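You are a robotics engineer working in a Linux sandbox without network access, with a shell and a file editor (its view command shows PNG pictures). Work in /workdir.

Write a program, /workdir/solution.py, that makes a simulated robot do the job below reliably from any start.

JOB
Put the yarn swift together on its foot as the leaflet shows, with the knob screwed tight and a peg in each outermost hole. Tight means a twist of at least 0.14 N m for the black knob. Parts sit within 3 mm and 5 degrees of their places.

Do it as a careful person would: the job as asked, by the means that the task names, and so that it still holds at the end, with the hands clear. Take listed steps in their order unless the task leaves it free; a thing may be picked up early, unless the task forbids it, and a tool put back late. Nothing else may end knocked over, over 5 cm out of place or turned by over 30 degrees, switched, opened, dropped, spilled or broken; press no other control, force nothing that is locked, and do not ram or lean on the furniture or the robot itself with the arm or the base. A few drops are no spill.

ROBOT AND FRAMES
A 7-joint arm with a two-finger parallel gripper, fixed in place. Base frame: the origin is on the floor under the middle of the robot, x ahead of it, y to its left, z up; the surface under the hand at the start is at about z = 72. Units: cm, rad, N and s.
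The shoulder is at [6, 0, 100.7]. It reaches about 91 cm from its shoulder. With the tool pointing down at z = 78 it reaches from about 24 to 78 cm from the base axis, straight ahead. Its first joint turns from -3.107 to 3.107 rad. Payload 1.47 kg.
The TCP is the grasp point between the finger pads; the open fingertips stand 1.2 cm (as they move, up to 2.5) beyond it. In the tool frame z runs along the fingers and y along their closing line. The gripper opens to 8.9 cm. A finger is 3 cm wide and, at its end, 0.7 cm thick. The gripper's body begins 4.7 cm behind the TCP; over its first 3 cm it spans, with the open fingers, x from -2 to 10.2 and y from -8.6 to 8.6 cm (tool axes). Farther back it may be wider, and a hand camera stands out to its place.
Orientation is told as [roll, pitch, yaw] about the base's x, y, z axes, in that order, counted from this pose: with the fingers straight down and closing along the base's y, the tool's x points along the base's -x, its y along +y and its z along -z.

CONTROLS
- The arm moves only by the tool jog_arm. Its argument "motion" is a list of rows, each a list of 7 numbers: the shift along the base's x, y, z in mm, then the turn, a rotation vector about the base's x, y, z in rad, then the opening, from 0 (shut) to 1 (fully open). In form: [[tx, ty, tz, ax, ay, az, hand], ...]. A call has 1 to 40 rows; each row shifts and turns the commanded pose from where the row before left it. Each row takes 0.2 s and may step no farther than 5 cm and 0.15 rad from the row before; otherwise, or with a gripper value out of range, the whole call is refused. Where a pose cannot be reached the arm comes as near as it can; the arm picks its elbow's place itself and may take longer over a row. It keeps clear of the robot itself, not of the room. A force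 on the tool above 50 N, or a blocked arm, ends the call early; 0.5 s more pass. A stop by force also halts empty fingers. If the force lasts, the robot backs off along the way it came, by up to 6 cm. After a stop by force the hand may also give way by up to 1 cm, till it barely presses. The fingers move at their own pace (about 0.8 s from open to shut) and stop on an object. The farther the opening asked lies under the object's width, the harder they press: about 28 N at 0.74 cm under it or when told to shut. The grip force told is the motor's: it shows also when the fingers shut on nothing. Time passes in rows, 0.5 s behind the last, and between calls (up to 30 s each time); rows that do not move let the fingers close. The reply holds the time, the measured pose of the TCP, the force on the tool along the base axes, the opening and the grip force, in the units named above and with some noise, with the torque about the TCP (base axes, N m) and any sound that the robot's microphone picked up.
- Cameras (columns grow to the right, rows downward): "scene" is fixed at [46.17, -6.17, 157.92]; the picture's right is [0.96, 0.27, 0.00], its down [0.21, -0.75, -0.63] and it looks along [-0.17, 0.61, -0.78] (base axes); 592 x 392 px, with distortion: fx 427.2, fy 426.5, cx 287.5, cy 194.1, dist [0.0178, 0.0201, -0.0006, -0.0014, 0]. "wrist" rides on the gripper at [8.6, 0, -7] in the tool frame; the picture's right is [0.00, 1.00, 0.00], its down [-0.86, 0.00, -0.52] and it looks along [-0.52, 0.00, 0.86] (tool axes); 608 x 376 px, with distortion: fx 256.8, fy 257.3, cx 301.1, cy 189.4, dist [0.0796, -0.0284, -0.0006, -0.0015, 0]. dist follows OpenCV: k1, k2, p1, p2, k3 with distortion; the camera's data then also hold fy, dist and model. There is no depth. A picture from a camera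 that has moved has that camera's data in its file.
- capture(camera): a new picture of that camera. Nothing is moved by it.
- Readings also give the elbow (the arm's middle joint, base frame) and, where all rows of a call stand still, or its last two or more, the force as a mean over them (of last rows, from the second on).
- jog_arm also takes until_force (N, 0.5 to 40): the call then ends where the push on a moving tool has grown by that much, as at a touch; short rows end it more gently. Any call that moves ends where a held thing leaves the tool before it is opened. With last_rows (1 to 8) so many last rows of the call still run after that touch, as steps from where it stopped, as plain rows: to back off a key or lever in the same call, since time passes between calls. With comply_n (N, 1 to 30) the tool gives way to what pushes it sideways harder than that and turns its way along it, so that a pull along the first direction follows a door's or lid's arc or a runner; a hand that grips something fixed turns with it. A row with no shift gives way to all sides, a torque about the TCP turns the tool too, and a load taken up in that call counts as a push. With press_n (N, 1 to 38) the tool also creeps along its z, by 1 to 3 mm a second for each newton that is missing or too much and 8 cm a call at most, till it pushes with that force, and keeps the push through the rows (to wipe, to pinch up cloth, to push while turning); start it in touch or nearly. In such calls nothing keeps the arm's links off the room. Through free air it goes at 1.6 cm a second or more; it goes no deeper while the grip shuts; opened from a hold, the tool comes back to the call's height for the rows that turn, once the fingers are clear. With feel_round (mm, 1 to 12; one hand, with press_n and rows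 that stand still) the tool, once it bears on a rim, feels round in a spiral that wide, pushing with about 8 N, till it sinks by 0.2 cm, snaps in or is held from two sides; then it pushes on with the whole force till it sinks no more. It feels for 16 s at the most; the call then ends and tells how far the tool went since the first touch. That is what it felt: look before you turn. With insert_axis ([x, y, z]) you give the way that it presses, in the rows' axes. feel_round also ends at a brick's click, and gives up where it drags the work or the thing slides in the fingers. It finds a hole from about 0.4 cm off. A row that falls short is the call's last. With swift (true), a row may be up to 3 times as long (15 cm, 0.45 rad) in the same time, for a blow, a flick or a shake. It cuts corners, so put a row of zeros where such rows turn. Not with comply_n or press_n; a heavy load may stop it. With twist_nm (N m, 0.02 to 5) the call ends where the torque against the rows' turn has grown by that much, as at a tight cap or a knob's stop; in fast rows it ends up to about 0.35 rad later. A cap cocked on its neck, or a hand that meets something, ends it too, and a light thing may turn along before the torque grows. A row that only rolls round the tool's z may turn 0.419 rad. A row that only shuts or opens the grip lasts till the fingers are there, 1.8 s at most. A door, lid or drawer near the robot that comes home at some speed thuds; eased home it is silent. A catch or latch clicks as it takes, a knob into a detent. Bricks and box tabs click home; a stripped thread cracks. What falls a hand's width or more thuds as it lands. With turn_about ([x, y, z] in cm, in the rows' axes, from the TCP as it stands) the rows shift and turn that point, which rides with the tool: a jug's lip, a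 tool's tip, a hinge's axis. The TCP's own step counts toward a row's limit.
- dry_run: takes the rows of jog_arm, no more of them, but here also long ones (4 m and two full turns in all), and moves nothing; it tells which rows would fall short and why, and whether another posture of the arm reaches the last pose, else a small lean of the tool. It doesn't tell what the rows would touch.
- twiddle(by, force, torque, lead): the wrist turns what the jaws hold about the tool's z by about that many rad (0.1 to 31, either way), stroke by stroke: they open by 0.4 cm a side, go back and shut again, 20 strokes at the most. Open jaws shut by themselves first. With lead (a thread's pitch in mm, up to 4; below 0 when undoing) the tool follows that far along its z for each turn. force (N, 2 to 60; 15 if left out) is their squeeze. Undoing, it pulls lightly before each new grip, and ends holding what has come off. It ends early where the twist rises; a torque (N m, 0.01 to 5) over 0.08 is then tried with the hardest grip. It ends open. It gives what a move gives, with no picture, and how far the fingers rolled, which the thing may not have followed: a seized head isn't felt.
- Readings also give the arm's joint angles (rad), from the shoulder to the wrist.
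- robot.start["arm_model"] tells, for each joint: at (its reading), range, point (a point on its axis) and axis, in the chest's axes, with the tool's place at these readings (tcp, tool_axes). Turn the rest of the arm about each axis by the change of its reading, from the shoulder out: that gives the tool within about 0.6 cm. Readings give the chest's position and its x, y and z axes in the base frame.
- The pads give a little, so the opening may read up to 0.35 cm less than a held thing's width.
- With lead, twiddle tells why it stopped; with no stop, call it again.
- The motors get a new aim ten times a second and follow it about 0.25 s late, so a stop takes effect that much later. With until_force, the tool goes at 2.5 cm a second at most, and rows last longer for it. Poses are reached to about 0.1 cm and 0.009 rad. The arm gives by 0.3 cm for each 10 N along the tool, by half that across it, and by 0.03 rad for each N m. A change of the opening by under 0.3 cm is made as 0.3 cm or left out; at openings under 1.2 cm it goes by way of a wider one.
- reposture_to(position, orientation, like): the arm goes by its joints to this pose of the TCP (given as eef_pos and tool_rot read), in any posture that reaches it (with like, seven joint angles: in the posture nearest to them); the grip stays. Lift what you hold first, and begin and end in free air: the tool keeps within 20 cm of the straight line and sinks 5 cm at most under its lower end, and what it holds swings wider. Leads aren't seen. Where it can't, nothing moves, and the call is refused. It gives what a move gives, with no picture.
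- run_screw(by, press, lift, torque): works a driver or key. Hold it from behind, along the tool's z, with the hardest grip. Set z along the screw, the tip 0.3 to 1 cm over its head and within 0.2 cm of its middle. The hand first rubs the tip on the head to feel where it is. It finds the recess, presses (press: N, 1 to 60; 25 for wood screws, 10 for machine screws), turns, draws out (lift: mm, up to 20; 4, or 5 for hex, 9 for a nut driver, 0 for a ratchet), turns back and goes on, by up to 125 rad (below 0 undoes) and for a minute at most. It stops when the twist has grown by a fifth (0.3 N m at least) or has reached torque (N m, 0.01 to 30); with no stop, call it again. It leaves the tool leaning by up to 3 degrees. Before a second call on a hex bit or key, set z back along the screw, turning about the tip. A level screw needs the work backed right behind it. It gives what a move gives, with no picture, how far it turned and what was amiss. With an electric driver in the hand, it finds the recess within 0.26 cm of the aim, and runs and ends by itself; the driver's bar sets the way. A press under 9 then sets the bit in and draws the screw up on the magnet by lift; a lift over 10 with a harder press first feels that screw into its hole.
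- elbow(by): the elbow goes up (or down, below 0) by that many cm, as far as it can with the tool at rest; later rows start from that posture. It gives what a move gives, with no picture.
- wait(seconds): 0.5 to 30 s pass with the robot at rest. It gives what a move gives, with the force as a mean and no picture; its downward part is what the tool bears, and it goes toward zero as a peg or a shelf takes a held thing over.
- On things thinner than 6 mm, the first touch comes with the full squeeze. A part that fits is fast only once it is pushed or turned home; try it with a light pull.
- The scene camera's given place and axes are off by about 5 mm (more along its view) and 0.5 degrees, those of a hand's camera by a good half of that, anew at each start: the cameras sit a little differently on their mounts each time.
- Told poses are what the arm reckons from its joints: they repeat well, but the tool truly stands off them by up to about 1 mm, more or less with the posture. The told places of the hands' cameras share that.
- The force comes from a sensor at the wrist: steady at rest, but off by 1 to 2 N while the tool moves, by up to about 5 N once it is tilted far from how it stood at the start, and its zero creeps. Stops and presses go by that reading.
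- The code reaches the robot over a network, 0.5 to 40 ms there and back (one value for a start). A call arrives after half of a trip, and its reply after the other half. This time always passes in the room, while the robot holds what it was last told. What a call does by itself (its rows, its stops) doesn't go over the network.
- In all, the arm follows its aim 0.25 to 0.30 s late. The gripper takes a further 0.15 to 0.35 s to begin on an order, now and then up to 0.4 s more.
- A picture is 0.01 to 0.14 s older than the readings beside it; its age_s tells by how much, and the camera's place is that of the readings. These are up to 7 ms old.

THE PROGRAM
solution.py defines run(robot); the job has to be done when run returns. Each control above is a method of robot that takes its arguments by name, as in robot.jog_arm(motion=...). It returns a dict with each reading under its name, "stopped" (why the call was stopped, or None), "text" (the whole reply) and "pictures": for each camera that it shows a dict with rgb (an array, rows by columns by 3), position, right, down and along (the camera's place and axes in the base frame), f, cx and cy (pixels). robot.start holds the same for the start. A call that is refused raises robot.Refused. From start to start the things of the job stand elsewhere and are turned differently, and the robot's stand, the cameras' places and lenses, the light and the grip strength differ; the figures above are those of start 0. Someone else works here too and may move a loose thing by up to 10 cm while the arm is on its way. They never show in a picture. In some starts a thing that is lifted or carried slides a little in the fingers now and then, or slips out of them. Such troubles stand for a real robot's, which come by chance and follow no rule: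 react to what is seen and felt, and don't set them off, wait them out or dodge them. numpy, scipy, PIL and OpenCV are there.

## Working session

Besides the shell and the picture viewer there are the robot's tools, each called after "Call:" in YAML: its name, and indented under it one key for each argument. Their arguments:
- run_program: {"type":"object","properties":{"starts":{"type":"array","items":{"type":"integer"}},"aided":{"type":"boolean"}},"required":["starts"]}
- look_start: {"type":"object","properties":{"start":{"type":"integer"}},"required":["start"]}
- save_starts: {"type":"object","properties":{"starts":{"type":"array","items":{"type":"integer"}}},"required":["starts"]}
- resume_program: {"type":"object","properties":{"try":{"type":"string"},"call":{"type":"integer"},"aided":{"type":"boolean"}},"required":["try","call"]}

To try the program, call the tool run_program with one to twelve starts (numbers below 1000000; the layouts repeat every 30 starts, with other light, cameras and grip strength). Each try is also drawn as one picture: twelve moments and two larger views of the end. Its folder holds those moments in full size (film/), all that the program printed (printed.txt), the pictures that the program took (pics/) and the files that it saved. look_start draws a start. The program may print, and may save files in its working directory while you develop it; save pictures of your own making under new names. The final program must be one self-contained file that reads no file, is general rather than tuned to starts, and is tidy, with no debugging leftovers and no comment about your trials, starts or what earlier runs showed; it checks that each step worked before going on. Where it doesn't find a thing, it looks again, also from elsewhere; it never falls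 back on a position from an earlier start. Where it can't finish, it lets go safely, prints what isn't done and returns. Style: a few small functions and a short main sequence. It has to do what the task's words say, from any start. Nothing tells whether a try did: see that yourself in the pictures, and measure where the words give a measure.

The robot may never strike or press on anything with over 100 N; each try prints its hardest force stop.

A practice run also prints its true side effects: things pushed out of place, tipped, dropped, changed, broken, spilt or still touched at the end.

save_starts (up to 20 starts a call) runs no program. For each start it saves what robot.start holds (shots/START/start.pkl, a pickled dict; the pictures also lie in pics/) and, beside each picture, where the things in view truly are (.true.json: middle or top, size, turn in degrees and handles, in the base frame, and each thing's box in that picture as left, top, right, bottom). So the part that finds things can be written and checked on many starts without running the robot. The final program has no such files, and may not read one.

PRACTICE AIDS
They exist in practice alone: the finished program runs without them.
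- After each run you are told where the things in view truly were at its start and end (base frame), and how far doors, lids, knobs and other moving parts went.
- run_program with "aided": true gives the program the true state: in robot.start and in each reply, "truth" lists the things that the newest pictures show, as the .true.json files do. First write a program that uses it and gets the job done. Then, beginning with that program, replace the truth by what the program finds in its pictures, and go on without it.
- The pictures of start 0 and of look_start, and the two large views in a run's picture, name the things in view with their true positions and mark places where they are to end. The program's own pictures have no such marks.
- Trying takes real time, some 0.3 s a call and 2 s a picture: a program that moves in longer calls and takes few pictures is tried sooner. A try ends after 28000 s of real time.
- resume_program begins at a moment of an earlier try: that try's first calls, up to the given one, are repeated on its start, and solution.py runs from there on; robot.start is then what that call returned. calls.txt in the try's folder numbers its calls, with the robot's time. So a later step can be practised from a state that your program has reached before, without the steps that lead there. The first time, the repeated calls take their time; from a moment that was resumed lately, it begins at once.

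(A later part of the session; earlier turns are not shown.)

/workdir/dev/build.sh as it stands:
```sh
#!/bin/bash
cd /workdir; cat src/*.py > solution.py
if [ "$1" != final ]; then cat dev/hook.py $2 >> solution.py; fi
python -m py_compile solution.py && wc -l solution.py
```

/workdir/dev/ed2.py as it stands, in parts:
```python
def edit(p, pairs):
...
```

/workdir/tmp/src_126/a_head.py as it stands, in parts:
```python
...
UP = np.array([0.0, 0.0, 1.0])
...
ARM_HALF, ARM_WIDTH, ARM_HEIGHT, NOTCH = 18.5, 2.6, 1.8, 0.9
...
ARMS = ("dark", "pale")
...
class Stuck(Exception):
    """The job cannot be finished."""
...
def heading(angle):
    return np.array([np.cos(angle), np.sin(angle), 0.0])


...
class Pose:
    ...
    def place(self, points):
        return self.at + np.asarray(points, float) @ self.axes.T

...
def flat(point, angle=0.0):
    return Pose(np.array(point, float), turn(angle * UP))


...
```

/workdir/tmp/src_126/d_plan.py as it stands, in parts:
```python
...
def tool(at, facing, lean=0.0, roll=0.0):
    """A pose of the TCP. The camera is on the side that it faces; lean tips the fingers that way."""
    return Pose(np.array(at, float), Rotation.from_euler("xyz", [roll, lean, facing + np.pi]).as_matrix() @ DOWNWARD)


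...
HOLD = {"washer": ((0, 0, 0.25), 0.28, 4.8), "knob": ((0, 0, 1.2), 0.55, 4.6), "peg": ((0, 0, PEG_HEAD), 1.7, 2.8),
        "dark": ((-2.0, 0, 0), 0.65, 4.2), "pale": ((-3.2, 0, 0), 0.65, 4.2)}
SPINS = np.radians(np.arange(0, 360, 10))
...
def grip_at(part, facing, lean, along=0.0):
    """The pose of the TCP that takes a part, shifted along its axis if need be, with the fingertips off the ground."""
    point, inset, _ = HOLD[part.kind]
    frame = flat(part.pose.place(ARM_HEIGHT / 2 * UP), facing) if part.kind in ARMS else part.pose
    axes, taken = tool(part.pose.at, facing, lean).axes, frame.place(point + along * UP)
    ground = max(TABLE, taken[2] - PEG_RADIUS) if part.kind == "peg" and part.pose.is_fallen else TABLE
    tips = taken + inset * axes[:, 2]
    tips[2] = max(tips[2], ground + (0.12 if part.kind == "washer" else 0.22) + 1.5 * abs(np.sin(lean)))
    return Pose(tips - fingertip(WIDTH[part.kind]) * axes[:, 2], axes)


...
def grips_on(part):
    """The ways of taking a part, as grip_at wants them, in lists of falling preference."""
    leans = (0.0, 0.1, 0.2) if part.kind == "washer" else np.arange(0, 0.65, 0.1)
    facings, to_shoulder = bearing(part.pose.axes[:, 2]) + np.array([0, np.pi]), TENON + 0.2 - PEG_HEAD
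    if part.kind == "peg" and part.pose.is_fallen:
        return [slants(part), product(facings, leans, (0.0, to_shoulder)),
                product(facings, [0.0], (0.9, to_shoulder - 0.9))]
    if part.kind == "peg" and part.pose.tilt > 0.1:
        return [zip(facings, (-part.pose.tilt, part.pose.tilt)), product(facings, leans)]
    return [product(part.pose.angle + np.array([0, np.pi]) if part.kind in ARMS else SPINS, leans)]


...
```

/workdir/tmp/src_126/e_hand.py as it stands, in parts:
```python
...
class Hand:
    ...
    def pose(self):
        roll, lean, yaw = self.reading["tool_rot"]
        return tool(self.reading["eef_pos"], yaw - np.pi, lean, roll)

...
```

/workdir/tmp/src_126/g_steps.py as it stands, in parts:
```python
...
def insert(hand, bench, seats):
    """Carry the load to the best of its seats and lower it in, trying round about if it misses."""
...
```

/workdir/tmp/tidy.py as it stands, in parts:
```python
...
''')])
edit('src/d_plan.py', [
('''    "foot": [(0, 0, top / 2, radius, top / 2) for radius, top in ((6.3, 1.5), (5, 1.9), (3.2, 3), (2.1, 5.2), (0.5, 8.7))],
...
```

```bash
cd /workdir; python - <<'E'
import sys; sys.path.insert(0,'dev')
from ed2 import edit
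edit('src/d_plan.py',[
('''    frame = flat(part.pose.place(ARM_HEIGHT / 2 * UP), facing) if part.kind in ARMS else part.pose
    axes, taken = tool(part.pose.at, facing, lean).axes, frame.place(point + along * UP)
''','''    frame, lengthwise = part.pose, UP
    if part.kind in ARMS:
        frame, lengthwise = flat(part.pose.place(ARM_HEIGHT / 2 * UP), facing), heading(0)
    axes, taken = tool(part.pose.at, facing, lean).axes, frame.place(point + along * lengthwise)
'''),
('''    return [product(part.pose.angle + np.array([0, np.pi]) if part.kind in ARMS else SPINS, leans)]
''','''    if part.kind in ARMS:
        return [product(part.pose.angle + np.array([0, np.pi]), leans, shifts) for shifts in ([0.0], [-2.5, 6.5])]
    return [product(SPINS, leans)]
''')])
E
cat dev/hook.py | head -70; cat tmp/wraps.py | head -40
```

```text
# ---- practice only: logging
import pickle as _pk, time as _tm, traceback as _tb
_LOG = open('log.txt', 'w'); _PICS = []; _S = {'truth': {}, 'n': 0}
np.set_printoptions(suppress=True, linewidth=220, precision=2)
def _log(*a): print(*a, file=_LOG, flush=True)
class _Rec:
    def __init__(s, r): s.r = r; s.start = r.start; s.Refused = r.Refused; s.last = r.start
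    def __getattr__(s, name):
        def call(**k):
            r = getattr(s.r, name)(**k); _S['n'] += 1
            if name == 'capture':
                p = r['pictures'][k['camera']]; h = _S.get('hand')
                _PICS.append(dict(pic={**p, 'rgb': cv2.imencode('.png', p['rgb'])[1]}, reading={a: b for a, b in s.last.items() if a not in ('pictures', 'text')}, truth=r.get('truth'), n=_S['n'], mount=h.mount.copy(),
                                  load=None if h.load is None else (h.load.kind, h.load.pose.at.copy(), h.load.pose.axes.copy())))
                _S['truth'] = r.get('truth') or []
                _log(f"  [{_S['n']}] pic {len(_PICS) - 1}", s.last['eef_pos'], s.last['tool_rot'])
            else:
                s.last = r; extra = [l for l in r['text'].split('\n') if l.startswith('heard')]
                if r['stopped'] or extra or name != 'jog_arm' or k.get('until_force') or k.get('press_n'):
                    _log(f"  [{_S['n']}] {name} t={r['clock']}", r['eef_pos'], 'F', r['contact_force'], 'w', r['gripper_width'], (r['stopped'] or '').replace('the force on the tool changed by as much as was asked', 'TOUCH').split('; the commanded')[0][:110], extra or '', r.get('fingers rolled', ''), r.get('the tool went since the first touch', ''))
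            return r
        return call
_NAME = {'washer': 'brass washer', 'knob': 'black knob', 'dark': 'dark swift arm', 'pale': 'pale swift arm', 'peg': 'swift peg', 'cross': 'dark swift arm'}
_MID = {'washer': .25, 'knob': 1.0, 'dark': .9, 'pale': .9, 'peg': 5.0, 'cross': .9}
def _vs(kind, pose):
    T = [t for t in _S['truth'] if t['name'] == _NAME.get(kind) and 'yaw' in t]
    if not T: return ''
    c = pose.place([0, 0, _MID[kind]]); t = min(T, key=lambda t: np.linalg.norm(c - t['centre']))
    a = '' if kind in SHAPE else f" dyaw {np.degrees(wrapped(pose.angle - np.radians(t['yaw'] + 90), np.pi)):.1f}"
    return f"| err {c - t['centre']}{a} truetilt {t['tilt']}"
def _wrap(name, show):
    f = globals()[name]
    def g(*a, **k):
        if show is None: _log(name, *[x for x in a if isinstance(x, str)], *[x.kind for x in a if isinstance(x, Part)])
        r = f(*a, **k)
        if show and not (name == 'measure' and _S.get('quiet')): _log('   ', name, show(r, *a, **k))
        return r
    globals()[name] = g
_wrap('measure', lambda r, kind, pose, views, *a: f"{kind} {r[0].at} ang {np.degrees(r[0].angle):.1f} tilt {np.degrees(r[0].tilt):.1f} moved {r[0].at - pose.at} share {r[1]:.2f} views {len(views)} {_vs(kind, r[0])}")
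_wrap('calibrate', lambda r, *a: r)
_wrap('best_cross', lambda r, *a: np.round(r, 2))
_wrap('find_cross', lambda r, *a: np.degrees(r))
_wrap('is_seated', lambda r, b, p: f'{r} {p.kind}')
for _n in ('survey', 'tip_over', 'stand_up', 'pick', 'insert', 'tighten', 'put_down'): _wrap(_n, None)
_sight = sight
def sight(kind, *a):
    _S['quiet'] = True; r = _sight(kind, *a); _S['quiet'] = False
    _log('    sight', kind, *[f"{p.pose.at}{' ASTRAY t%.0f' % np.degrees(p.pose.tilt) if p.astray else ''} {_vs(kind, p.pose)[5:].split('truetilt')[0]};" for p in r]); return r
_init = Hand.__init__
def _hinit(s, r): _init(s, r); _S['hand'] = s
Hand.__init__ = _hinit
_lg = let_go
def let_go(hand): _log('    let_go', hand.load.kind, hand.held.at, 'F', hand.reading['contact_force']); _lg(hand)
_di = guide_in
def guide_in(hand, goal, hub):
    look = hand.look_past_peg
    def spy():
        v = look(); T = [t for t in _S['truth'] if 'yaw' in t]
        _log('      peg at', hand.held.at - goal.at, 'face', round(np.degrees(wrapped(tool_angles(hand.pose)[0] - bearing(goal.at - hub)))), 'arms', [t['foot_top_z'] for t in T if 'arm' in t['name']], 'pegs', [(t['centre'][2], t['tilt']) for t in T if t['name'] == 'swift peg' and t['centre'][2] != 77.5]); return v
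    hand.look_past_peg = spy; r = _di(hand, goal, hub); del hand.look_past_peg; _log('    drop_in', r); return r
_wrap('sag_between', lambda r, *a: f'{r:.2f}')
_wrap('centred_on_hole', lambda r, view, *g: f'{r.at} shift {r.at - g[0].at} {r is g[-1]}')
_wrap('sight_hole', lambda r, hand, bench, seat: f"{r.at} shift {r.at - (bench.cross @ seat).at}")
_wrap('sight_seat', lambda r, hand, bench, seat: f"{r.at} shift {r.at - (bench.cross @ seat).at}")
_fa = fit_all
def fit_all(hand, bench, kind): _pk.dump((hand.mount, _dump(bench)), open(f"state_{kind}.pkl", 'wb')); _log('STATE', kind, _S['n']); _fa(hand, bench, kind)
def _dump(b): d = lambda p: (p.at, p.axes); return d(b.foot), d(b.cross), d(b.leaflet), [(p.kind, d(p.pose)) for p in b.loose], [(p.kind, d(p.pose)) for p in b.fitted]
def _load(robot, path):

_wrap('best_way', lambda r, *a: (r[0].at, tool_angles(r[0])))
_ap = approach
def approach(hand, bench, part, seats=None):
    r = _ap(hand, bench, part, seats)
    if part.pose.is_fallen: _log('    grip', np.round(rating(bench, r[0], 2.8, bench.obstacles(but=part)), 2), 'lean', np.round(tool_angles(r[0])[1], 1), 'h', np.round(part.pose.local(r[0].at)[2], 1))
    return r
```

```bash
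cd /workdir; cat tmp/wraps.py > tmp/wraps_short.py; cat >> tmp/wraps_short.py <<'E'
_fa2 = fit_all
def fit_all(hand, bench, kind):
    if kind == 'knob': raise Stuck('practice ends here')
    _fa2(hand, bench, kind)
E
dev/build.sh dev tmp/wraps_short.py
```

```text
1700 solution.py
```

Call:
run_program:
  starts: [29,25,59,55]
  aided: true

```text
start 29: the program ran to its end; ended at 277 s after 119 calls; force stops 0; side effects: none; picture: runs/127_start29/film.png
truly, at the start (base frame, cm): brass washer middle [37.7, 22.0, 73.4], turned -51.0 degrees; dark swift arm middle [23.2, 44.2, 72.9], turned 176.0 degrees; pale swift arm middle [18.1, 64.2, 72.9], turned -43.0 degrees; swift peg middle [52.0, 31.2, 77.5], turned -51.0 degrees; swift peg middle [49.6, 34.1, 77.5], turned -51.0 degrees; swift peg middle [49.0, 28.8, 77.5], turned -51.0 degrees; swift peg middle [46.6, 31.8, 77.5], turned -51.0 degrees; black knob middle [43.3, 26.0, 73.4], turned -135.0 degrees; peg board middle [41.1, 24.9, 73.0], turned -51.0 degrees
truly, at the end (base frame, cm): dark swift arm middle [30.7, 40.6, 78.6], turned -172.0 degrees; pale swift arm middle [30.7, 40.6, 78.6], turned -81.0 degrees; swift peg middle [52.0, 31.2, 77.5], turned -51.0 degrees; swift peg middle [49.6, 34.1, 77.5], turned -51.0 degrees; swift peg middle [49.0, 28.8, 77.5], turned -51.0 degrees; swift peg middle [46.6, 31.8, 77.5], turned -51.0 degrees; black knob middle [43.3, 26.0, 73.4], turned -135.0 degrees; peg board middle [41.1, 24.9, 73.0], turned -51.0 degrees; leaflet middle [49.3, 58.2, 85.3], turned -47.0 degrees; light switch rocker middle [67.6, 57.7, 119.3], turned to 7.0 degrees (shut -7.0, open 7.0)
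truly, parts that move: light switch rocker turns from -7 (shut) to 7 (open) degrees: 7 at the start, 7 to 7 on the way, 7 at the end
a part slipped out of the fingers; looking again
Not done: knob, peg (practice ends here)

start 25: the program ran to its end; ended at 347 s after 151 calls; force stops 0; side effects: none; picture: runs/127_start25/film.png
truly, at the start (base frame, cm): brass washer middle [55.6, 26.2, 73.4], turned -39.0 degrees; dark swift arm middle [37.7, 65.0, 72.9], turned -45.0 degrees; pale swift arm middle [31.5, 65.5, 72.9], turned -44.0 degrees; swift peg middle [67.7, 38.1, 77.5], turned -39.0 degrees; swift peg middle [64.8, 40.5, 77.5], turned -39.0 degrees; swift peg middle [65.3, 35.1, 77.5], turned -39.0 degrees; swift peg middle [62.4, 37.5, 77.5], turned -39.0 degrees; black knob middle [53.7, 16.9, 73.0], turned 24.0 degrees
truly, at the end (base frame, cm): dark swift arm middle [48.5, 44.2, 78.6], turned 22.0 degrees; pale swift arm middle [48.4, 44.2, 78.6], turned -68.0 degrees; swift peg middle [67.7, 38.1, 77.5], turned -39.0 degrees; swift peg middle [64.8, 40.5, 77.5], turned -39.0 degrees; swift peg middle [65.3, 35.1, 77.5], turned -39.0 degrees; swift peg middle [62.4, 37.5, 77.5], turned -39.0 degrees; black knob middle [53.7, 16.9, 73.0], turned 24.0 degrees; peg board middle [58.4, 29.7, 73.0], turned -39.0 degrees; leaflet middle [69.8, 58.0, 85.3], turned -48.0 degrees
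the fingers met something at the dark; looking again
the fingers met something at the dark; looking again
a part slipped out of the fingers; looking again
Not done: knob, peg (practice ends here)

start 59: the program ran to its end; ended at 222 s after 99 calls; force stops 0; side effects: none; picture: runs/127_start59/film.png
truly, at the start (base frame, cm): brass washer middle [37.7, 22.0, 73.4], turned -51.0 degrees; dark swift arm middle [23.2, 44.2, 72.9], turned 176.0 degrees; pale swift arm middle [18.1, 64.2, 72.9], turned -43.0 degrees; swift peg middle [52.0, 31.2, 77.5], turned -51.0 degrees; swift peg middle [49.6, 34.1, 77.5], turned -51.0 degrees; swift peg middle [49.0, 28.8, 77.5], turned -51.0 degrees; swift peg middle [46.6, 31.8, 77.5], turned -51.0 degrees; black knob middle [43.3, 26.0, 73.4], turned -135.0 degrees; peg board middle [41.1, 24.9, 73.0], turned -51.0 degrees
truly, at the end (base frame, cm): dark swift arm middle [30.8, 40.6, 78.6], turned -172.0 degrees; pale swift arm middle [30.7, 40.6, 78.6], turned -82.0 degrees; swift peg middle [52.0, 31.2, 77.5], turned -51.0 degrees; swift peg middle [49.6, 34.1, 77.5], turned -51.0 degrees; swift peg middle [49.0, 28.8, 77.5], turned -51.0 degrees; swift peg middle [46.6, 31.8, 77.5], turned -51.0 degrees; black knob middle [43.3, 26.0, 73.4], turned -135.0 degrees; peg board middle [41.1, 24.9, 73.0], turned -51.0 degrees; leaflet middle [49.3, 58.2, 85.3], turned -47.0 degrees
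Not done: knob, peg (practice ends here)

start 55: the program ran to its end; ended at 449 s after 194 calls; force stops 0; side effects: none; picture: runs/127_start55/film.png
truly, at the start (base frame, cm): brass washer middle [55.6, 26.2, 73.4], turned -39.0 degrees; dark swift arm middle [37.7, 65.0, 72.9], turned -45.0 degrees; pale swift arm middle [31.5, 65.5, 72.9], turned -44.0 degrees; swift peg middle [67.7, 38.1, 77.5], turned -39.0 degrees; swift peg middle [64.8, 40.5, 77.5], turned -39.0 degrees; swift peg middle [65.3, 35.1, 77.5], turned -39.0 degrees; swift peg middle [62.4, 37.5, 77.5], turned -39.0 degrees; black knob middle [53.7, 16.9, 73.0], turned 24.0 degrees
truly, at the end (base frame, cm): dark swift arm middle [48.4, 44.2, 78.6], turned 23.0 degrees; pale swift arm middle [48.4, 44.2, 78.6], turned -68.0 degrees; swift peg middle [67.7, 38.1, 77.5], turned -39.0 degrees; swift peg middle [64.8, 40.5, 77.5], turned -39.0 degrees; swift peg middle [65.3, 35.1, 77.5], turned -39.0 degrees; swift peg middle [62.4, 37.5, 77.5], turned -39.0 degrees; black knob middle [53.7, 16.9, 73.0], turned 24.0 degrees; peg board middle [58.4, 29.7, 73.0], turned -39.0 degrees; leaflet middle [69.8, 58.0, 85.3], turned -48.0 degrees
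the fingers met something at the dark; looking again
the fingers met something at the dark; looking again
the fingers met something at the dark; looking again
the fingers met something at the dark; looking again
the fingers met something at the dark; looking again
the fingers met something at the dark; looking again
Not done: knob, peg (practice ends here)
```

```bash
cd /workdir; cat tmp/src_126/*.py > solution.py; for s in 29 25 59 55; do echo "== $s"; cat runs/127_start$s/printed.txt; sed -n '/STATE dark/,/STATE pale/p' runs/127_start$s/log.txt | grep -v "pic \|sight \|measure foot" | cut -c1-230 | head -42; done
```

```text
== 29
a part slipped out of the fingers; looking again
Not done: knob, peg (practice ends here)
STATE dark 65
pick dark
    measure dark [23.36 44.25 72.  ] ang -94.4 tilt 0.0 moved [-0.01  0.    0.  ] share 0.91 views 2 | err [0.16 0.05 0.  ] truetilt 0
    measure dark [23.32 44.31 72.  ] ang -94.4 tilt 0.0 moved [-0.04  0.06  0.  ] share 0.91 views 1 | err [0.12 0.11 0.  ] truetilt 0
  [72] jog_arm t=177.6 [23.66, 48.72, 74.76] F [0.3, 0.2, -0.1] w 4.25    
insert
    measure dark [30.96 40.75 82.15] ang -82.9 tilt 1.8 moved [ 0.03 -0.    0.28] share 0.61 views 1 | err [0.06 0.08 0.25] truetilt 0
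    measure dark [30.96 40.75 82.15] ang -82.9 tilt 1.8 moved [ 0.03 -0.    0.28] share 0.61 views 1 | err [0.06 0.08 0.25] truetilt 0
    sight_seat [30.86 40.75 77.7 ] shift [0. 0. 0.]
  [79] jog_arm t=189.7 [30.25, 45.16, 82.49] F [0.1, 0.5, 0.5] w 2.59 stopped in row 11: TOUCH   
  [80] jog_arm t=190.8 [30.25, 45.16, 82.49] F [-0.1, 0.5, 1.0] w 2.59 stopped in row 3: TOUCH   
  [81] jog_arm t=198.7 [30.13, 45.04, 80.43] F [0.4, 1.4, 0.5] w 2.59 stopped in row 3: it sank and bears again, or is held from two sides   [-0.12, -0.1, -2.03]
  [82] jog_arm t=200.0 [30.13, 45.04, 80.43] F [0.1, 0.9, 0.7] w 2.59 stopped in row 4: TOUCH   
    let_go dark [30.78 40.61 77.94] F [0.1, 0.9, 0.7]
survey dark
    find_cross [98.]
    measure dark [30.83 40.59 77.7 ] ang 97.8 tilt 0.0 moved [-0.01 -0.03  0.  ] share 0.75 views 3 | err [ 0.13 -0.01  0.  ] truetilt 0
    measure dark [30.82 40.56 77.62] ang 97.8 tilt 0.3 moved [-0.01 -0.03 -0.08] share 0.77 views 3 | err [ 0.12 -0.04 -0.08] truetilt 0
    is_seated True dark
STATE pale 92
== 25
the fingers met something at the dark; looking again
the fingers met something at the dark; looking again
a part slipped out of the fingers; looking again
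Not done: knob, peg (practice ends here)
STATE dark 51
pick dark
    measure dark [37.65 65.02 72.  ] ang 45.1 tilt 0.0 moved [-0.01  0.03  0.  ] share 0.91 views 2 | err [-0.05  0.02  0.  ] truetilt 0
    measure dark [37.66 65.02 72.  ] ang 45.2 tilt 0.0 moved [ 0.01 -0.01  0.  ] share 0.86 views 1 | err [-0.04  0.02  0.  ] truetilt 0
  [58] jog_arm t=135.8 [36.18, 63.6, 75.37] F [0.4, -0.6, 0.9] w 4.19 stopped in row 17: TOUCH   
PRINT the fingers met something at the dark; looking again
survey dark
    find_cross []
    measure dark [48.35 44.16 77.7 ] ang 113.4 tilt 0.0 moved [0.   0.01 0.  ] share 0.11 views 3 | err [ 10.65 -20.84   5.7 ] truetilt 0
    measure dark [48.45 44.2  77.68] ang 112.1 tilt 1.1 moved [ 0.01 -0.01 -0.02] share 0.11 views 3 | err [ 10.76 -20.81   5.68] truetilt 0
    is_seated False dark
pick dark
    measure dark [37.66 65.01 72.  ] ang -134.9 tilt 0.0 moved [-0. -0.  0.] share 0.89 views 2 | err [-0.04  0.01  0.  ] truetilt 0
    measure dark [37.66 65.04 72.  ] ang -134.8 tilt 0.0 moved [0.   0.03 0.  ] share 0.86 views 1 | err [-0.04  0.04  0.  ] truetilt 0
  [73] jog_arm t=171.8 [36.11, 63.5, 75.41] F [0.7, -0.2, 0.6] w 4.22 stopped in row 16: TOUCH   
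PRINT the fingers met something at the dark; looking again
survey dark
    find_cross []
    measure dark [48.36 44.15 77.7 ] ang 111.1 tilt 0.0 moved [0.01 0.   0.  ] share 0.11 views 3 | err [ 10.66 -20.85   5.7 ] truetilt 0
    measure dark [48.49 44.25 77.82] ang 110.4 tilt 1.4 moved [0.05 0.03 0.12] share 0.10 views 3 | err [ 10.8  -20.77   5.82] truetilt 0
    is_seated False dark
pick dark
    measure dark [37.69 65.01 72.  ] ang -134.9 tilt 0.0 moved [0.03 0.02 0.  ] share 0.89 views 2 | err [-0.01  0.01  0.  ] truetilt 0
    measure dark [37.67 65.04 72.  ] ang -134.8 tilt 0.0 moved [-0.03  0.03  0.  ] share 0.88 views 1 | err [-0.03  0.04  0.  ] truetilt 0
  [88] jog_arm t=208.7 [36.29, 63.46, 74.8] F [0.4, 0.0, 0.2] w 4.22    
insert
    measure dark [48.43 44.18 81.78] ang -67.6 tilt 0.4 moved [ 0.   -0.02 -0.1 ] share 0.65 views 1 | err [ 0.03 -0.01 -0.12] truetilt 0
    measure dark [48.43 44.18 81.78] ang -67.6 tilt 0.4 moved [ 0.   -0.02 -0.1 ] share 0.65 views 1 | err [ 0.03 -0.01 -0.12] truetilt 0
    sight_seat [48.4  44.21 77.7 ] shift [0. 0. 0.]
  [96] jog_arm t=224.7 [49.21, 42.31, 82.42] F [0.3, 0.0, 0.4] w 2.61 stopped in row 13: TOUCH   
  [97] jog_arm t=225.9 [49.21, 42.3, 82.42] F [0.1, -0.2, 0.6] w 2.61 stopped in row 3: TOUCH   
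  [98] jog_arm t=231.7 [49.33, 42.2, 80.49] F [-0.6, -0.5, 0.8] w 2.61 stopped in row 3: it sank and bears again, or is held from two sides   [0.12, -0.11, -1.9]
  [99] jog_arm t=233.2 [49.31, 42.21, 80.56] F [0.1, 0.1, -0.5] w 2.61    
    let_go dark [48.51 44.15 77.67] F [0.1, 0.1, -0.5]
survey dark
    find_cross [112.]
    measure dark [48.44 44.17 77.7 ] ang 111.9 tilt 0.0 moved [0.1 0.  0. ] share 0.77 views 3 | err [-0.06 -0.03  0.  ] truetilt 0
    measure dark [48.46 44.13 77.7 ] ang 111.9 tilt 0.6 moved [ 0.03 -0.04  0.  ] share 0.77 views 3 | err [-0.03 -0.07  0.  ] truetilt 0
    is_seated True dark
STATE pale 109
== 59
Not done: knob, peg (practice ends here)
STATE dark 47
pick dark
    measure dark [23.27 44.3  72.  ] ang -94.1 tilt 0.0 moved [-0.03  0.04  0.  ] share 0.91 views 2 | err [0.07 0.1  0.  ] truetilt 0
    measure dark [23.27 44.34 72.  ] ang -94.0 tilt 0.0 moved [0.   0.04 0.  ] share 0.93 views 1 | err [0.07 0.14 0.  ] truetilt 0
  [54] jog_arm t=127.3 [23.59, 48.79, 74.71] F [0.3, -0.1, -0.2] w 4.25    
insert
    measure dark [30.7  40.78 81.93] ang -82.7 tilt 0.1 moved [-0.02  0.08  0.02] share 0.68 views 1 | err [-0.    0.08  0.03] truetilt 0
    measure dark [30.7  40.78 81.93] ang -82.7 tilt 0.1 moved [-0.02  0.08  0.02] share 0.68 views 1 | err [-0.    0.08  0.03] truetilt 0
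    sight_seat [30.77 40.79 77.7 ] shift [0. 0. 0.]
  [61] jog_arm t=142.4 [30.22, 45.23, 80.42] F [0.4, 0.1, 0.9] w 2.58    
    let_go dark [30.81 40.84 77.74] F [0.4, 0.1, 0.9]
survey dark
    find_cross [98.]
    measure dark [30.82 40.65 77.7 ] ang 97.8 tilt 0.0 moved [ 0.03 -0.02  0.  ] share 0.75 views 3 | err [0.02 0.05 0.  ] truetilt 0
    measure dark [30.82 40.63 77.7 ] ang 97.8 tilt 0.3 moved [ 0.   -0.02  0.  ] share 0.75 views 3 | err [0.02 0.03 0.  ] truetilt 0
    is_seated True dark
STATE pale 71
== 55
the fingers met something at the dark; looking again
the fingers met something at the dark; looking again
the fingers met something at the dark; looking again
the fingers met something at the dark; looking again
the fingers met something at the dark; looking again
the fingers met something at the dark; looking again
Not done: knob, peg (practice ends here)
STATE dark 48
pick dark
    measure dark [37.67 65.11 72.  ] ang -134.6 tilt 0.0 moved [0.03 0.03 0.  ] share 0.92 views 2 | err [-0.03  0.11  0.  ] truetilt 0
    measure dark [37.68 65.12 72.  ] ang -134.6 tilt 0.0 moved [0.01 0.01 0.  ] share 0.89 views 1 | err [-0.02  0.12  0.  ] truetilt 0
  [55] jog_arm t=127.7 [36.21, 63.67, 75.42] F [0.3, 0.2, 0.6] w 4.2 stopped in row 16: TOUCH   
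PRINT the fingers met something at the dark; looking again
survey dark
    find_cross []
    measure dark [48.36 44.27 77.7 ] ang 109.9 tilt 0.0 moved [0.01 0.   0.  ] share 0.11 views 3 | err [ 10.66 -20.73   5.7 ] truetilt 0
    measure dark [48.5  44.33 77.65] ang 109.7 tilt 1.5 moved [ 0.09  0.01 -0.05] share 0.09 views 3 | err [ 10.81 -20.69   5.65] truetilt 0
    is_seated False dark
pick dark
    measure dark [37.67 65.1  72.  ] ang -134.6 tilt 0.0 moved [0.02 0.01 0.  ] share 0.91 views 2 | err [-0.03  0.1   0.  ] truetilt 0
    measure dark [37.69 65.13 72.  ] ang -134.6 tilt 0.0 moved [0.02 0.03 0.  ] share 0.90 views 1 | err [-0.01  0.13  0.  ] truetilt 0
  [70] jog_arm t=164.0 [36.2, 63.64, 75.39] F [0.4, -0.4, 0.9] w 4.16 stopped in row 16: TOUCH   
PRINT the fingers met something at the dark; looking again
survey dark
    find_cross []
    measure dark [48.35 44.29 77.7 ] ang 111.1 tilt 0.0 moved [0.01 0.01 0.  ] share 0.10 views 3 | err [ 10.65 -20.71   5.7 ] truetilt 0
    measure dark [48.48 44.39 77.69] ang 113.4 tilt 1.7 moved [ 0.07  0.07 -0.01] share 0.10 views 3 | err [ 10.79 -20.63   5.69] truetilt 0
    is_seated False dark
pick dark
    measure dark [37.68 65.11 72.  ] ang -134.7 tilt 0.0 moved [0.05 0.01 0.  ] share 0.91 views 2 | err [-0.02  0.11  0.  ] truetilt 0
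    measure dark [37.69 65.12 72.  ] ang -134.6 tilt 0.0 moved [0.02 0.   0.  ] share 0.90 views 1 | err [-0.01  0.12  0.  ] truetilt 0
  [85] jog_arm t=200.1 [36.16, 63.59, 75.4] F [0.1, 0.0, 0.9] w 4.2 stopped in row 18: TOUCH   
PRINT the fingers met something at the dark; looking again
survey dark
    find_cross []
    measure dark [48.37 44.27 77.7 ] ang 111.1 tilt 0.0 moved [0.01 0.   0.  ] share 0.12 views 3 | err [ 10.67 -20.73   5.7 ] truetilt 0
    measure dark [48.49 44.39 77.79] ang 114.3 tilt 1.5 moved [0.09 0.06 0.09] share 0.12 views 3 | err [ 10.81 -20.63   5.79] truetilt 0
    is_seated False dark
pick dark
    measure dark [37.66 65.11 72.  ] ang -134.6 tilt 0.0 moved [0.03 0.01 0.  ] share 0.90 views 2 | err [-0.04  0.11  0.  ] truetilt 0
    measure dark [37.7  65.09 72.  ] ang -134.5 tilt 0.0 moved [ 0.04 -0.02  0.  ] share 0.89 views 1 | err [-0.    0.09  0.  ] truetilt 0
  [100] jog_arm t=236.4 [36.1, 63.6, 75.37] F [-0.1, 0.0, 0.2] w 4.16 stopped in row 16: TOUCH   
PRINT the fingers met something at the dark; looking again
survey dark
    find_cross []
    measure dark [48.35 44.26 77.7 ] ang 109.0 tilt 0.0 moved [ 0.01 -0.    0.  ] share 0.11 views 3 | err [ 10.65 -20.74   5.7 ] truetilt 0
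    measure dark [48.47 44.34 77.75] ang 111.7 tilt 1.8 moved [0.07 0.01 0.05] share 0.12 views 3 | err [ 10.78 -20.69   5.75] truetilt 0
    is_seated False dark
pick dark
```

```bash
cd /workdir; python - <<'E'
import sys; sys.path.insert(0,'dev')
from ed2 import edit
edit('src/d_plan.py',[('"dark": ((-2.0, 0, 0), 0.65, 4.2)','"dark": ((-2.0, 0, 0), 0.65, 3.7)')])
E
dev/build.sh final; mkdir -p tmp/src_128; cp src/*.py tmp/src_128/; md5sum solution.py; awk 'length>120' solution.py; diff <(cat tmp/src_126/*.py) solution.py; ls -d runs/*_start{85,89,144,168,199,314,456,482,490,531} 2>/dev/null
```

```text
1605 solution.py
35b7c5bc5976adfb20b0cc04f2ac7afd  solution.py
735c735
<         "dark": ((-2.0, 0, 0), 0.65, 4.2), "pale": ((-3.2, 0, 0), 0.65, 4.2)}
---
>         "dark": ((-2.0, 0, 0), 0.65, 3.7), "pale": ((-3.2, 0, 0), 0.65, 4.2)}
761,762c761,764
<     frame = flat(part.pose.place(ARM_HEIGHT / 2 * UP), facing) if part.kind in ARMS else part.pose
<     axes, taken = tool(part.pose.at, facing, lean).axes, frame.place(point + along * UP)
---
>     frame, lengthwise = part.pose, UP
>     if part.kind in ARMS:
>         frame, lengthwise = flat(part.pose.place(ARM_HEIGHT / 2 * UP), facing), heading(0)
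>     axes, taken = tool(part.pose.at, facing, lean).axes, frame.place(point + along * lengthwise)
804c806,808
<     return [product(part.pose.angle + np.array([0, np.pi]) if part.kind in ARMS else SPINS, leans)]
---
>     if part.kind in ARMS:
>         return [product(part.pose.angle + np.array([0, np.pi]), leans, shifts) for shifts in ([0.0], [-2.5, 6.5])]
>     return [product(SPINS, leans)]
```

Call:
run_program:
  starts: [85,89,144,168,199,314,456,482,490,531]

```text
start 85: the program ran to its end; ended at 742 s after 289 calls; force stops 0; side effects: none; picture: runs/128_start85/film.png
truly, at the start (base frame, cm): brass washer middle [55.6, 26.2, 73.4], turned -39.0 degrees; dark swift arm middle [37.7, 65.0, 72.9], turned -45.0 degrees; pale swift arm middle [31.5, 65.5, 72.9], turned -44.0 degrees; swift peg middle [67.7, 38.1, 77.5], turned -39.0 degrees; swift peg middle [64.8, 40.5, 77.5], turned -39.0 degrees; swift peg middle [65.3, 35.1, 77.5], turned -39.0 degrees; swift peg middle [62.4, 37.5, 77.5], turned -39.0 degrees; black knob middle [53.7, 16.9, 73.0], turned 24.0 degrees
truly, at the end (base frame, cm): dark swift arm middle [48.5, 44.2, 78.6], turned -68.0 degrees; pale swift arm middle [48.5, 44.3, 78.6], turned 22.0 degrees; swift peg middle [63.5, 50.4, 83.0], turned 13.0 degrees; swift peg middle [33.4, 38.1, 83.0], turned 103.0 degrees; swift peg middle [54.7, 29.3, 83.0], turned -57.0 degrees; swift peg middle [42.2, 59.3, 83.0], turned -106.0 degrees; black knob middle [48.4, 44.2, 80.6], turned 50.0 degrees; peg board middle [58.4, 29.7, 73.0], turned -39.0 degrees; leaflet middle [69.8, 58.0, 85.3], turned -48.0 degrees
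The swift is put together.

start 89: the program ran to its end; ended at 774 s after 284 calls; force stops 0; side effects: none; picture: runs/128_start89/film.png
truly, at the start (base frame, cm): brass washer middle [37.7, 22.0, 73.4], turned -51.0 degrees; dark swift arm middle [23.2, 44.2, 72.9], turned 176.0 degrees; pale swift arm middle [18.1, 64.2, 72.9], turned -43.0 degrees; swift peg middle [52.0, 31.2, 77.5], turned -51.0 degrees; swift peg middle [49.6, 34.1, 77.5], turned -51.0 degrees; swift peg middle [49.0, 28.8, 77.5], turned -51.0 degrees; swift peg middle [46.6, 31.8, 77.5], turned -51.0 degrees; black knob middle [43.3, 26.0, 73.4], turned -135.0 degrees; leaflet middle [49.3, 58.2, 85.3], turned -47.0 degrees; peg board middle [41.1, 24.9, 73.0], turned -51.0 degrees
truly, at the end (base frame, cm): dark swift arm middle [30.8, 40.7, 78.6], turned -173.0 degrees; pale swift arm middle [30.8, 40.7, 78.6], turned -83.0 degrees; swift peg middle [46.9, 42.7, 83.0], turned 17.0 degrees; swift peg middle [14.7, 38.7, 83.0], turned -64.0 degrees; swift peg middle [28.7, 56.8, 83.0], turned -123.0 degrees; swift peg middle [32.9, 24.6, 83.0], turned -84.0 degrees; black knob middle [30.8, 40.7, 80.6], turned -114.0 degrees; peg board middle [41.1, 24.8, 73.0], turned -51.0 degrees; leaflet middle [49.3, 58.2, 85.3], turned -47.0 degrees
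The swift is put together.

start 144: the program ran to its end; ended at 3744 s after 1262 calls; force stops 0; side effects: sw peg0 on the floor; sw peg1 on the floor; picture: runs/128_start144/film.png
truly, at the start (base frame, cm): brass washer middle [58.8, 22.2, 73.4], turned -20.0 degrees; dark swift arm middle [38.8, 58.0, 72.9], turned -49.0 degrees; pale swift arm middle [31.3, 60.6, 72.9], turned -40.0 degrees; swift peg middle [66.2, 37.5, 77.5], turned -20.0 degrees; swift peg middle [62.7, 38.8, 77.5], turned -20.0 degrees; swift peg middle [65.0, 33.9, 77.5], turned -20.0 degrees; swift peg middle [61.4, 35.2, 77.5], turned -20.0 degrees; black knob middle [50.5, 11.7, 73.0], turned -68.0 degrees
truly, at the end (base frame, cm): dark swift arm middle [48.4, 37.2, 78.6], turned -152.0 degrees; pale swift arm middle [48.5, 37.2, 78.6], turned -62.0 degrees; swift peg middle [40.7, 51.5, 83.0], turned -8.0 degrees; swift peg middle [68.6, 40.4, 72.9], turned 43.0 degrees; black knob middle [48.4, 37.1, 80.6], turned -34.0 degrees; peg board middle [60.3, 26.4, 73.0], turned -20.0 degrees; leaflet middle [71.1, 53.1, 85.3], turned -47.0 degrees
a part slipped out of the fingers; looking again
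the peg has slid in the fingers; looking again
the peg has moved; looking again
the peg is not where it was; looking again
the peg has moved; looking again
the peg has moved; looking again
the peg has slid in the fingers; looking again
the peg is not where it was; looking again
no room to take the peg; looking again
no room to take the peg; looking again
the peg has moved; looking again
no room to take the peg; looking again
no room to take the peg; looking again
the peg is not where it was; looking again
the peg has moved; looking again
no room to take the peg; looking again
the peg is not where it was; looking again
no room to take the peg; looking again
the peg is not where it was; looking again
no room to take the peg; looking again
Not done: peg (the peg does not go into its place)

start 168: the program ran to its end; ended at 1511 s after 604 calls; force stops 0; side effects: none; picture: runs/128_start168/film.png
truly, at the start (base frame, cm): brass washer middle [42.2, 29.1, 73.4], turned -33.0 degrees; dark swift arm middle [28.6, 47.2, 72.9], turned 176.0 degrees; pale swift arm middle [28.6, 71.4, 72.9], turned -46.0 degrees; swift peg middle [53.1, 42.2, 77.5], turned -33.0 degrees; swift peg middle [49.9, 44.2, 77.5], turned -33.0 degrees; swift peg middle [51.0, 39.0, 77.5], turned -33.0 degrees; swift peg middle [47.8, 41.1, 77.5], turned -33.0 degrees; black knob middle [44.8, 15.8, 73.0], turned 9.0 degrees
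truly, at the end (base frame, cm): dark swift arm middle [37.8, 40.6, 78.6], turned 40.0 degrees; pale swift arm middle [37.8, 40.7, 78.6], turned -48.0 degrees; swift peg middle [25.7, 29.8, 83.0], turned 116.0 degrees; swift peg middle [49.8, 51.5, 83.0], turned -121.0 degrees; swift peg middle [27.3, 53.0, 83.0], turned -36.0 degrees; swift peg middle [48.2, 28.3, 83.0], turned 59.0 degrees; black knob middle [37.8, 40.7, 80.6], turned 43.0 degrees; peg board middle [44.6, 33.0, 73.0], turned -33.0 degrees; leaflet middle [59.4, 57.1, 85.3], turned -46.0 degrees; light switch rocker middle [74.6, 57.7, 119.3], turned to 7.0 degrees (shut -7.0, open 7.0)
truly, parts that move: light switch rocker turns from -7 (shut) to 7 (open) degrees: 7 at the start, 7 to 7 on the way, 7 at the end
the peg has slid in the fingers; looking again
The swift is put together.

start 199: the program ran to its end; ended at 812 s after 316 calls; force stops 0; side effects: none; picture: runs/128_start199/film.png
truly, at the start (base frame, cm): brass washer middle [53.3, 20.7, 73.4], turned -23.0 degrees; dark swift arm middle [35.3, 39.4, 72.9], turned -18.0 degrees; pale swift arm middle [28.8, 56.4, 72.9], turned -39.0 degrees; swift peg middle [61.5, 35.6, 77.5], turned -23.0 degrees; swift peg middle [58.0, 37.0, 77.5], turned -23.0 degrees; swift peg middle [60.1, 32.1, 77.5], turned -23.0 degrees; swift peg middle [56.5, 33.5, 77.5], turned -23.0 degrees; black knob middle [53.5, 6.9, 73.0], turned -93.0 degrees
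truly, at the end (base frame, cm): dark swift arm middle [44.9, 33.6, 78.6], turned -127.0 degrees; pale swift arm middle [44.9, 33.6, 78.6], turned -38.0 degrees; swift peg middle [32.0, 43.4, 83.0], turned 30.0 degrees; swift peg middle [57.8, 23.7, 83.0], turned -10.0 degrees; swift peg middle [54.8, 46.4, 83.0], turned -170.0 degrees; swift peg middle [35.1, 20.7, 83.0], turned -110.0 degrees; black knob middle [44.9, 33.6, 80.6], turned -60.0 degrees; peg board middle [55.0, 24.9, 73.0], turned -23.0 degrees; leaflet middle [65.3, 52.3, 85.3], turned -46.0 degrees; light switch rocker middle [81.7, 50.6, 119.3], turned to 7.0 degrees (shut -7.0, open 7.0)
truly, parts that move: light switch rocker turns from -7 (shut) to 7 (open) degrees: 7 at the start, 7 to 7 on the way, 7 at the end
a part slipped out of the fingers; looking again
the dark has moved; looking again
The swift is put together.

start 314: the program ran to its end; ended at 749 s after 297 calls; force stops 0; side effects: none; picture: runs/128_start314/film.png
truly, at the start (base frame, cm): brass washer middle [58.3, 22.7, 73.4], turned -49.0 degrees; dark swift arm middle [36.1, 54.1, 72.9], turned -48.0 degrees; pale swift arm middle [33.0, 63.0, 72.9], turned -38.0 degrees; swift peg middle [72.4, 32.2, 77.5], turned -49.0 degrees; swift peg middle [69.9, 35.1, 77.5], turned -49.0 degrees; swift peg middle [69.5, 29.8, 77.5], turned -49.0 degrees; swift peg middle [67.0, 32.7, 77.5], turned -49.0 degrees; black knob middle [48.4, 27.3, 73.0], turned -102.0 degrees; peg board middle [61.7, 25.6, 73.0], turned -49.0 degrees
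truly, at the end (base frame, cm): dark swift arm middle [48.4, 37.2, 78.6], turned 29.0 degrees; pale swift arm middle [48.5, 37.2, 78.6], turned -61.0 degrees; swift peg middle [62.6, 45.1, 83.0], turned 0.0 degrees; swift peg middle [34.3, 29.2, 83.0], turned 100.0 degrees; swift peg middle [56.5, 23.0, 83.0], turned -50.0 degrees; swift peg middle [40.4, 51.3, 83.0], turned -109.0 degrees; black knob middle [48.4, 37.1, 80.6], turned -110.0 degrees; peg board middle [61.7, 25.6, 73.0], turned -49.0 degrees; leaflet middle [71.9, 52.2, 85.3], turned -45.0 degrees
the peg has slid in the fingers; looking again
The swift is put together.

start 456: the program ran to its end; ended at 1733 s after 681 calls; force stops 0; side effects: none; picture: runs/128_start456/film.png
truly, at the start (base frame, cm): brass washer middle [47.7, 22.3, 73.4], turned -36.0 degrees; dark swift arm middle [25.3, 56.4, 72.9], turned -45.0 degrees; pale swift arm middle [23.8, 64.3, 72.9], turned -42.0 degrees; swift peg middle [59.2, 34.9, 77.5], turned -36.0 degrees; swift peg middle [56.1, 37.1, 77.5], turned -36.0 degrees; swift peg middle [56.9, 31.8, 77.5], turned -36.0 degrees; swift peg middle [53.9, 34.0, 77.5], turned -36.0 degrees; black knob middle [39.5, 31.2, 73.0], turned -159.0 degrees
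truly, at the end (base frame, cm): dark swift arm middle [37.9, 40.7, 78.6], turned 15.0 degrees; pale swift arm middle [37.9, 40.7, 78.6], turned -73.0 degrees; swift peg middle [53.4, 45.4, 83.0], turned 88.0 degrees; swift peg middle [22.3, 36.0, 83.0], turned 27.0 degrees; swift peg middle [61.8, 29.3, 74.0], turned -63.0 degrees; swift peg middle [50.3, 33.5, 72.9], turned 118.0 degrees; black knob middle [37.8, 40.7, 80.6], turned 176.0 degrees; peg board middle [51.0, 25.2, 73.0], turned -39.0 degrees; leaflet middle [60.3, 56.5, 85.3], turned -42.0 degrees
a part slipped out of the fingers; looking again
a part slipped out of the fingers; looking again
a part slipped out of the fingers; looking again
the hand did not get where it should; looking again
the hand did not get where it should; looking again
the hand did not get where it should; looking again
the hand did not get where it should; looking again
the hand did not get where it should; looking again
the hand did not get where it should; looking again
the hand did not get where it should; looking again
the hand did not get where it should; looking again
the hand did not get where it should; looking again
the hand did not get where it should; looking again
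the hand did not get where it should; looking again
the hand did not get where it should; looking again
the hand did not get where it should; looking again
the hand did not get where it should; looking again
the hand did not get where it should; looking again
the hand did not get where it should; looking again
the hand did not get where it should; looking again
the hand did not get where it should; looking again
the hand did not get where it should; looking again
Not done: peg (the peg does not go into its place)

start 482: the program ran to its end; ended at 704 s after 271 calls; force stops 0; side effects: none; picture: runs/128_start482/film.png
truly, at the start (base frame, cm): brass washer middle [48.3, 31.1, 73.4], turned -51.0 degrees; dark swift arm middle [22.7, 63.1, 72.9], turned -48.0 degrees; pale swift arm middle [19.6, 71.3, 72.9], turned -47.0 degrees; swift peg middle [62.5, 40.3, 77.5], turned -51.0 degrees; swift peg middle [60.1, 43.2, 77.5], turned -51.0 degrees; swift peg middle [59.6, 37.9, 77.5], turned -51.0 degrees; swift peg middle [57.2, 40.8, 77.5], turned -51.0 degrees; black knob middle [38.1, 60.8, 73.0], turned 179.0 degrees; peg board middle [51.7, 33.9, 73.0], turned -51.0 degrees
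truly, at the end (base frame, cm): dark swift arm middle [37.8, 47.8, 78.6], turned 23.0 degrees; pale swift arm middle [37.8, 47.7, 78.6], turned -67.0 degrees; swift peg middle [52.8, 54.0, 83.0], turned 12.0 degrees; swift peg middle [22.9, 41.5, 83.0], turned 92.0 degrees; swift peg middle [31.6, 62.8, 83.0], turned -18.0 degrees; swift peg middle [44.1, 32.8, 83.0], turned -68.0 degrees; black knob middle [37.8, 47.7, 80.6], turned -138.0 degrees; peg board middle [51.7, 33.9, 73.0], turned -51.0 degrees; leaflet middle [60.0, 63.3, 85.3], turned -42.0 degrees
The swift is put together.

start 490: the program ran to its end; ended at 797 s after 310 calls; force stops 0; side effects: none; picture: runs/128_start490/film.png
truly, at the start (base frame, cm): brass washer middle [58.9, 16.4, 73.4], turned -42.0 degrees; dark swift arm middle [36.4, 55.1, 72.9], turned -43.0 degrees; pale swift arm middle [29.4, 60.1, 72.9], turned -53.0 degrees; swift peg middle [71.6, 27.6, 77.5], turned -42.0 degrees; swift peg middle [68.8, 30.2, 77.5], turned -42.0 degrees; swift peg middle [69.1, 24.8, 77.5], turned -42.0 degrees; swift peg middle [66.3, 27.4, 77.5], turned -42.0 degrees; black knob middle [54.9, 44.6, 73.0], turned 6.0 degrees
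truly, at the end (base frame, cm): dark swift arm middle [48.5, 37.1, 78.6], turned -135.0 degrees; pale swift arm middle [48.5, 37.1, 78.6], turned -45.0 degrees; swift peg middle [60.0, 25.6, 83.0], turned -17.0 degrees; swift peg middle [37.0, 48.5, 83.0], turned 33.0 degrees; swift peg middle [37.0, 25.6, 83.0], turned -127.0 degrees; swift peg middle [59.9, 48.6, 83.0], turned -77.0 degrees; black knob middle [48.4, 37.1, 80.6], turned 93.0 degrees; peg board middle [61.9, 19.8, 73.0], turned -42.0 degrees; leaflet middle [70.9, 53.4, 85.3], turned -47.0 degrees
the knob has moved; looking again
the peg has slid in the fingers; looking again
The swift is put together.

start 531: the program ran to its end; ended at 710 s after 272 calls; force stops 0; side effects: none; picture: runs/128_start531/film.png
truly, at the start (base frame, cm): brass washer middle [34.6, 25.1, 73.4], turned -45.0 degrees; dark swift arm middle [13.3, 60.8, 72.9], turned -43.0 degrees; pale swift arm middle [14.9, 70.7, 72.9], turned -43.0 degrees; swift peg middle [47.9, 35.7, 77.5], turned -45.0 degrees; swift peg middle [45.3, 38.4, 77.5], turned -45.0 degrees; swift peg middle [45.2, 33.0, 77.5], turned -45.0 degrees; swift peg middle [42.6, 35.7, 77.5], turned -45.0 degrees; black knob middle [23.4, 28.3, 73.0], turned -62.0 degrees; leaflet middle [50.0, 58.9, 85.3], turned -49.0 degrees; peg board middle [37.8, 28.3, 73.0], turned -45.0 degrees
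truly, at the end (base frame, cm): dark swift arm middle [27.2, 44.2, 78.6], turned -67.0 degrees; pale swift arm middle [27.3, 44.2, 78.6], turned 23.0 degrees; swift peg middle [21.0, 59.1, 83.0], turned 11.0 degrees; swift peg middle [33.6, 29.2, 83.0], turned -63.0 degrees; swift peg middle [42.1, 50.5, 83.0], turned -23.0 degrees; swift peg middle [12.3, 37.9, 83.0], turned 27.0 degrees; black knob middle [27.2, 44.2, 80.6], turned -109.0 degrees; peg board middle [37.8, 28.3, 73.0], turned -45.0 degrees; leaflet middle [50.0, 58.9, 85.3], turned -49.0 degrees
The swift is put together.
```

```bash
cd /workdir; md5sum solution.py
```

```text
35b7c5bc5976adfb20b0cc04f2ac7afd  solution.py
```

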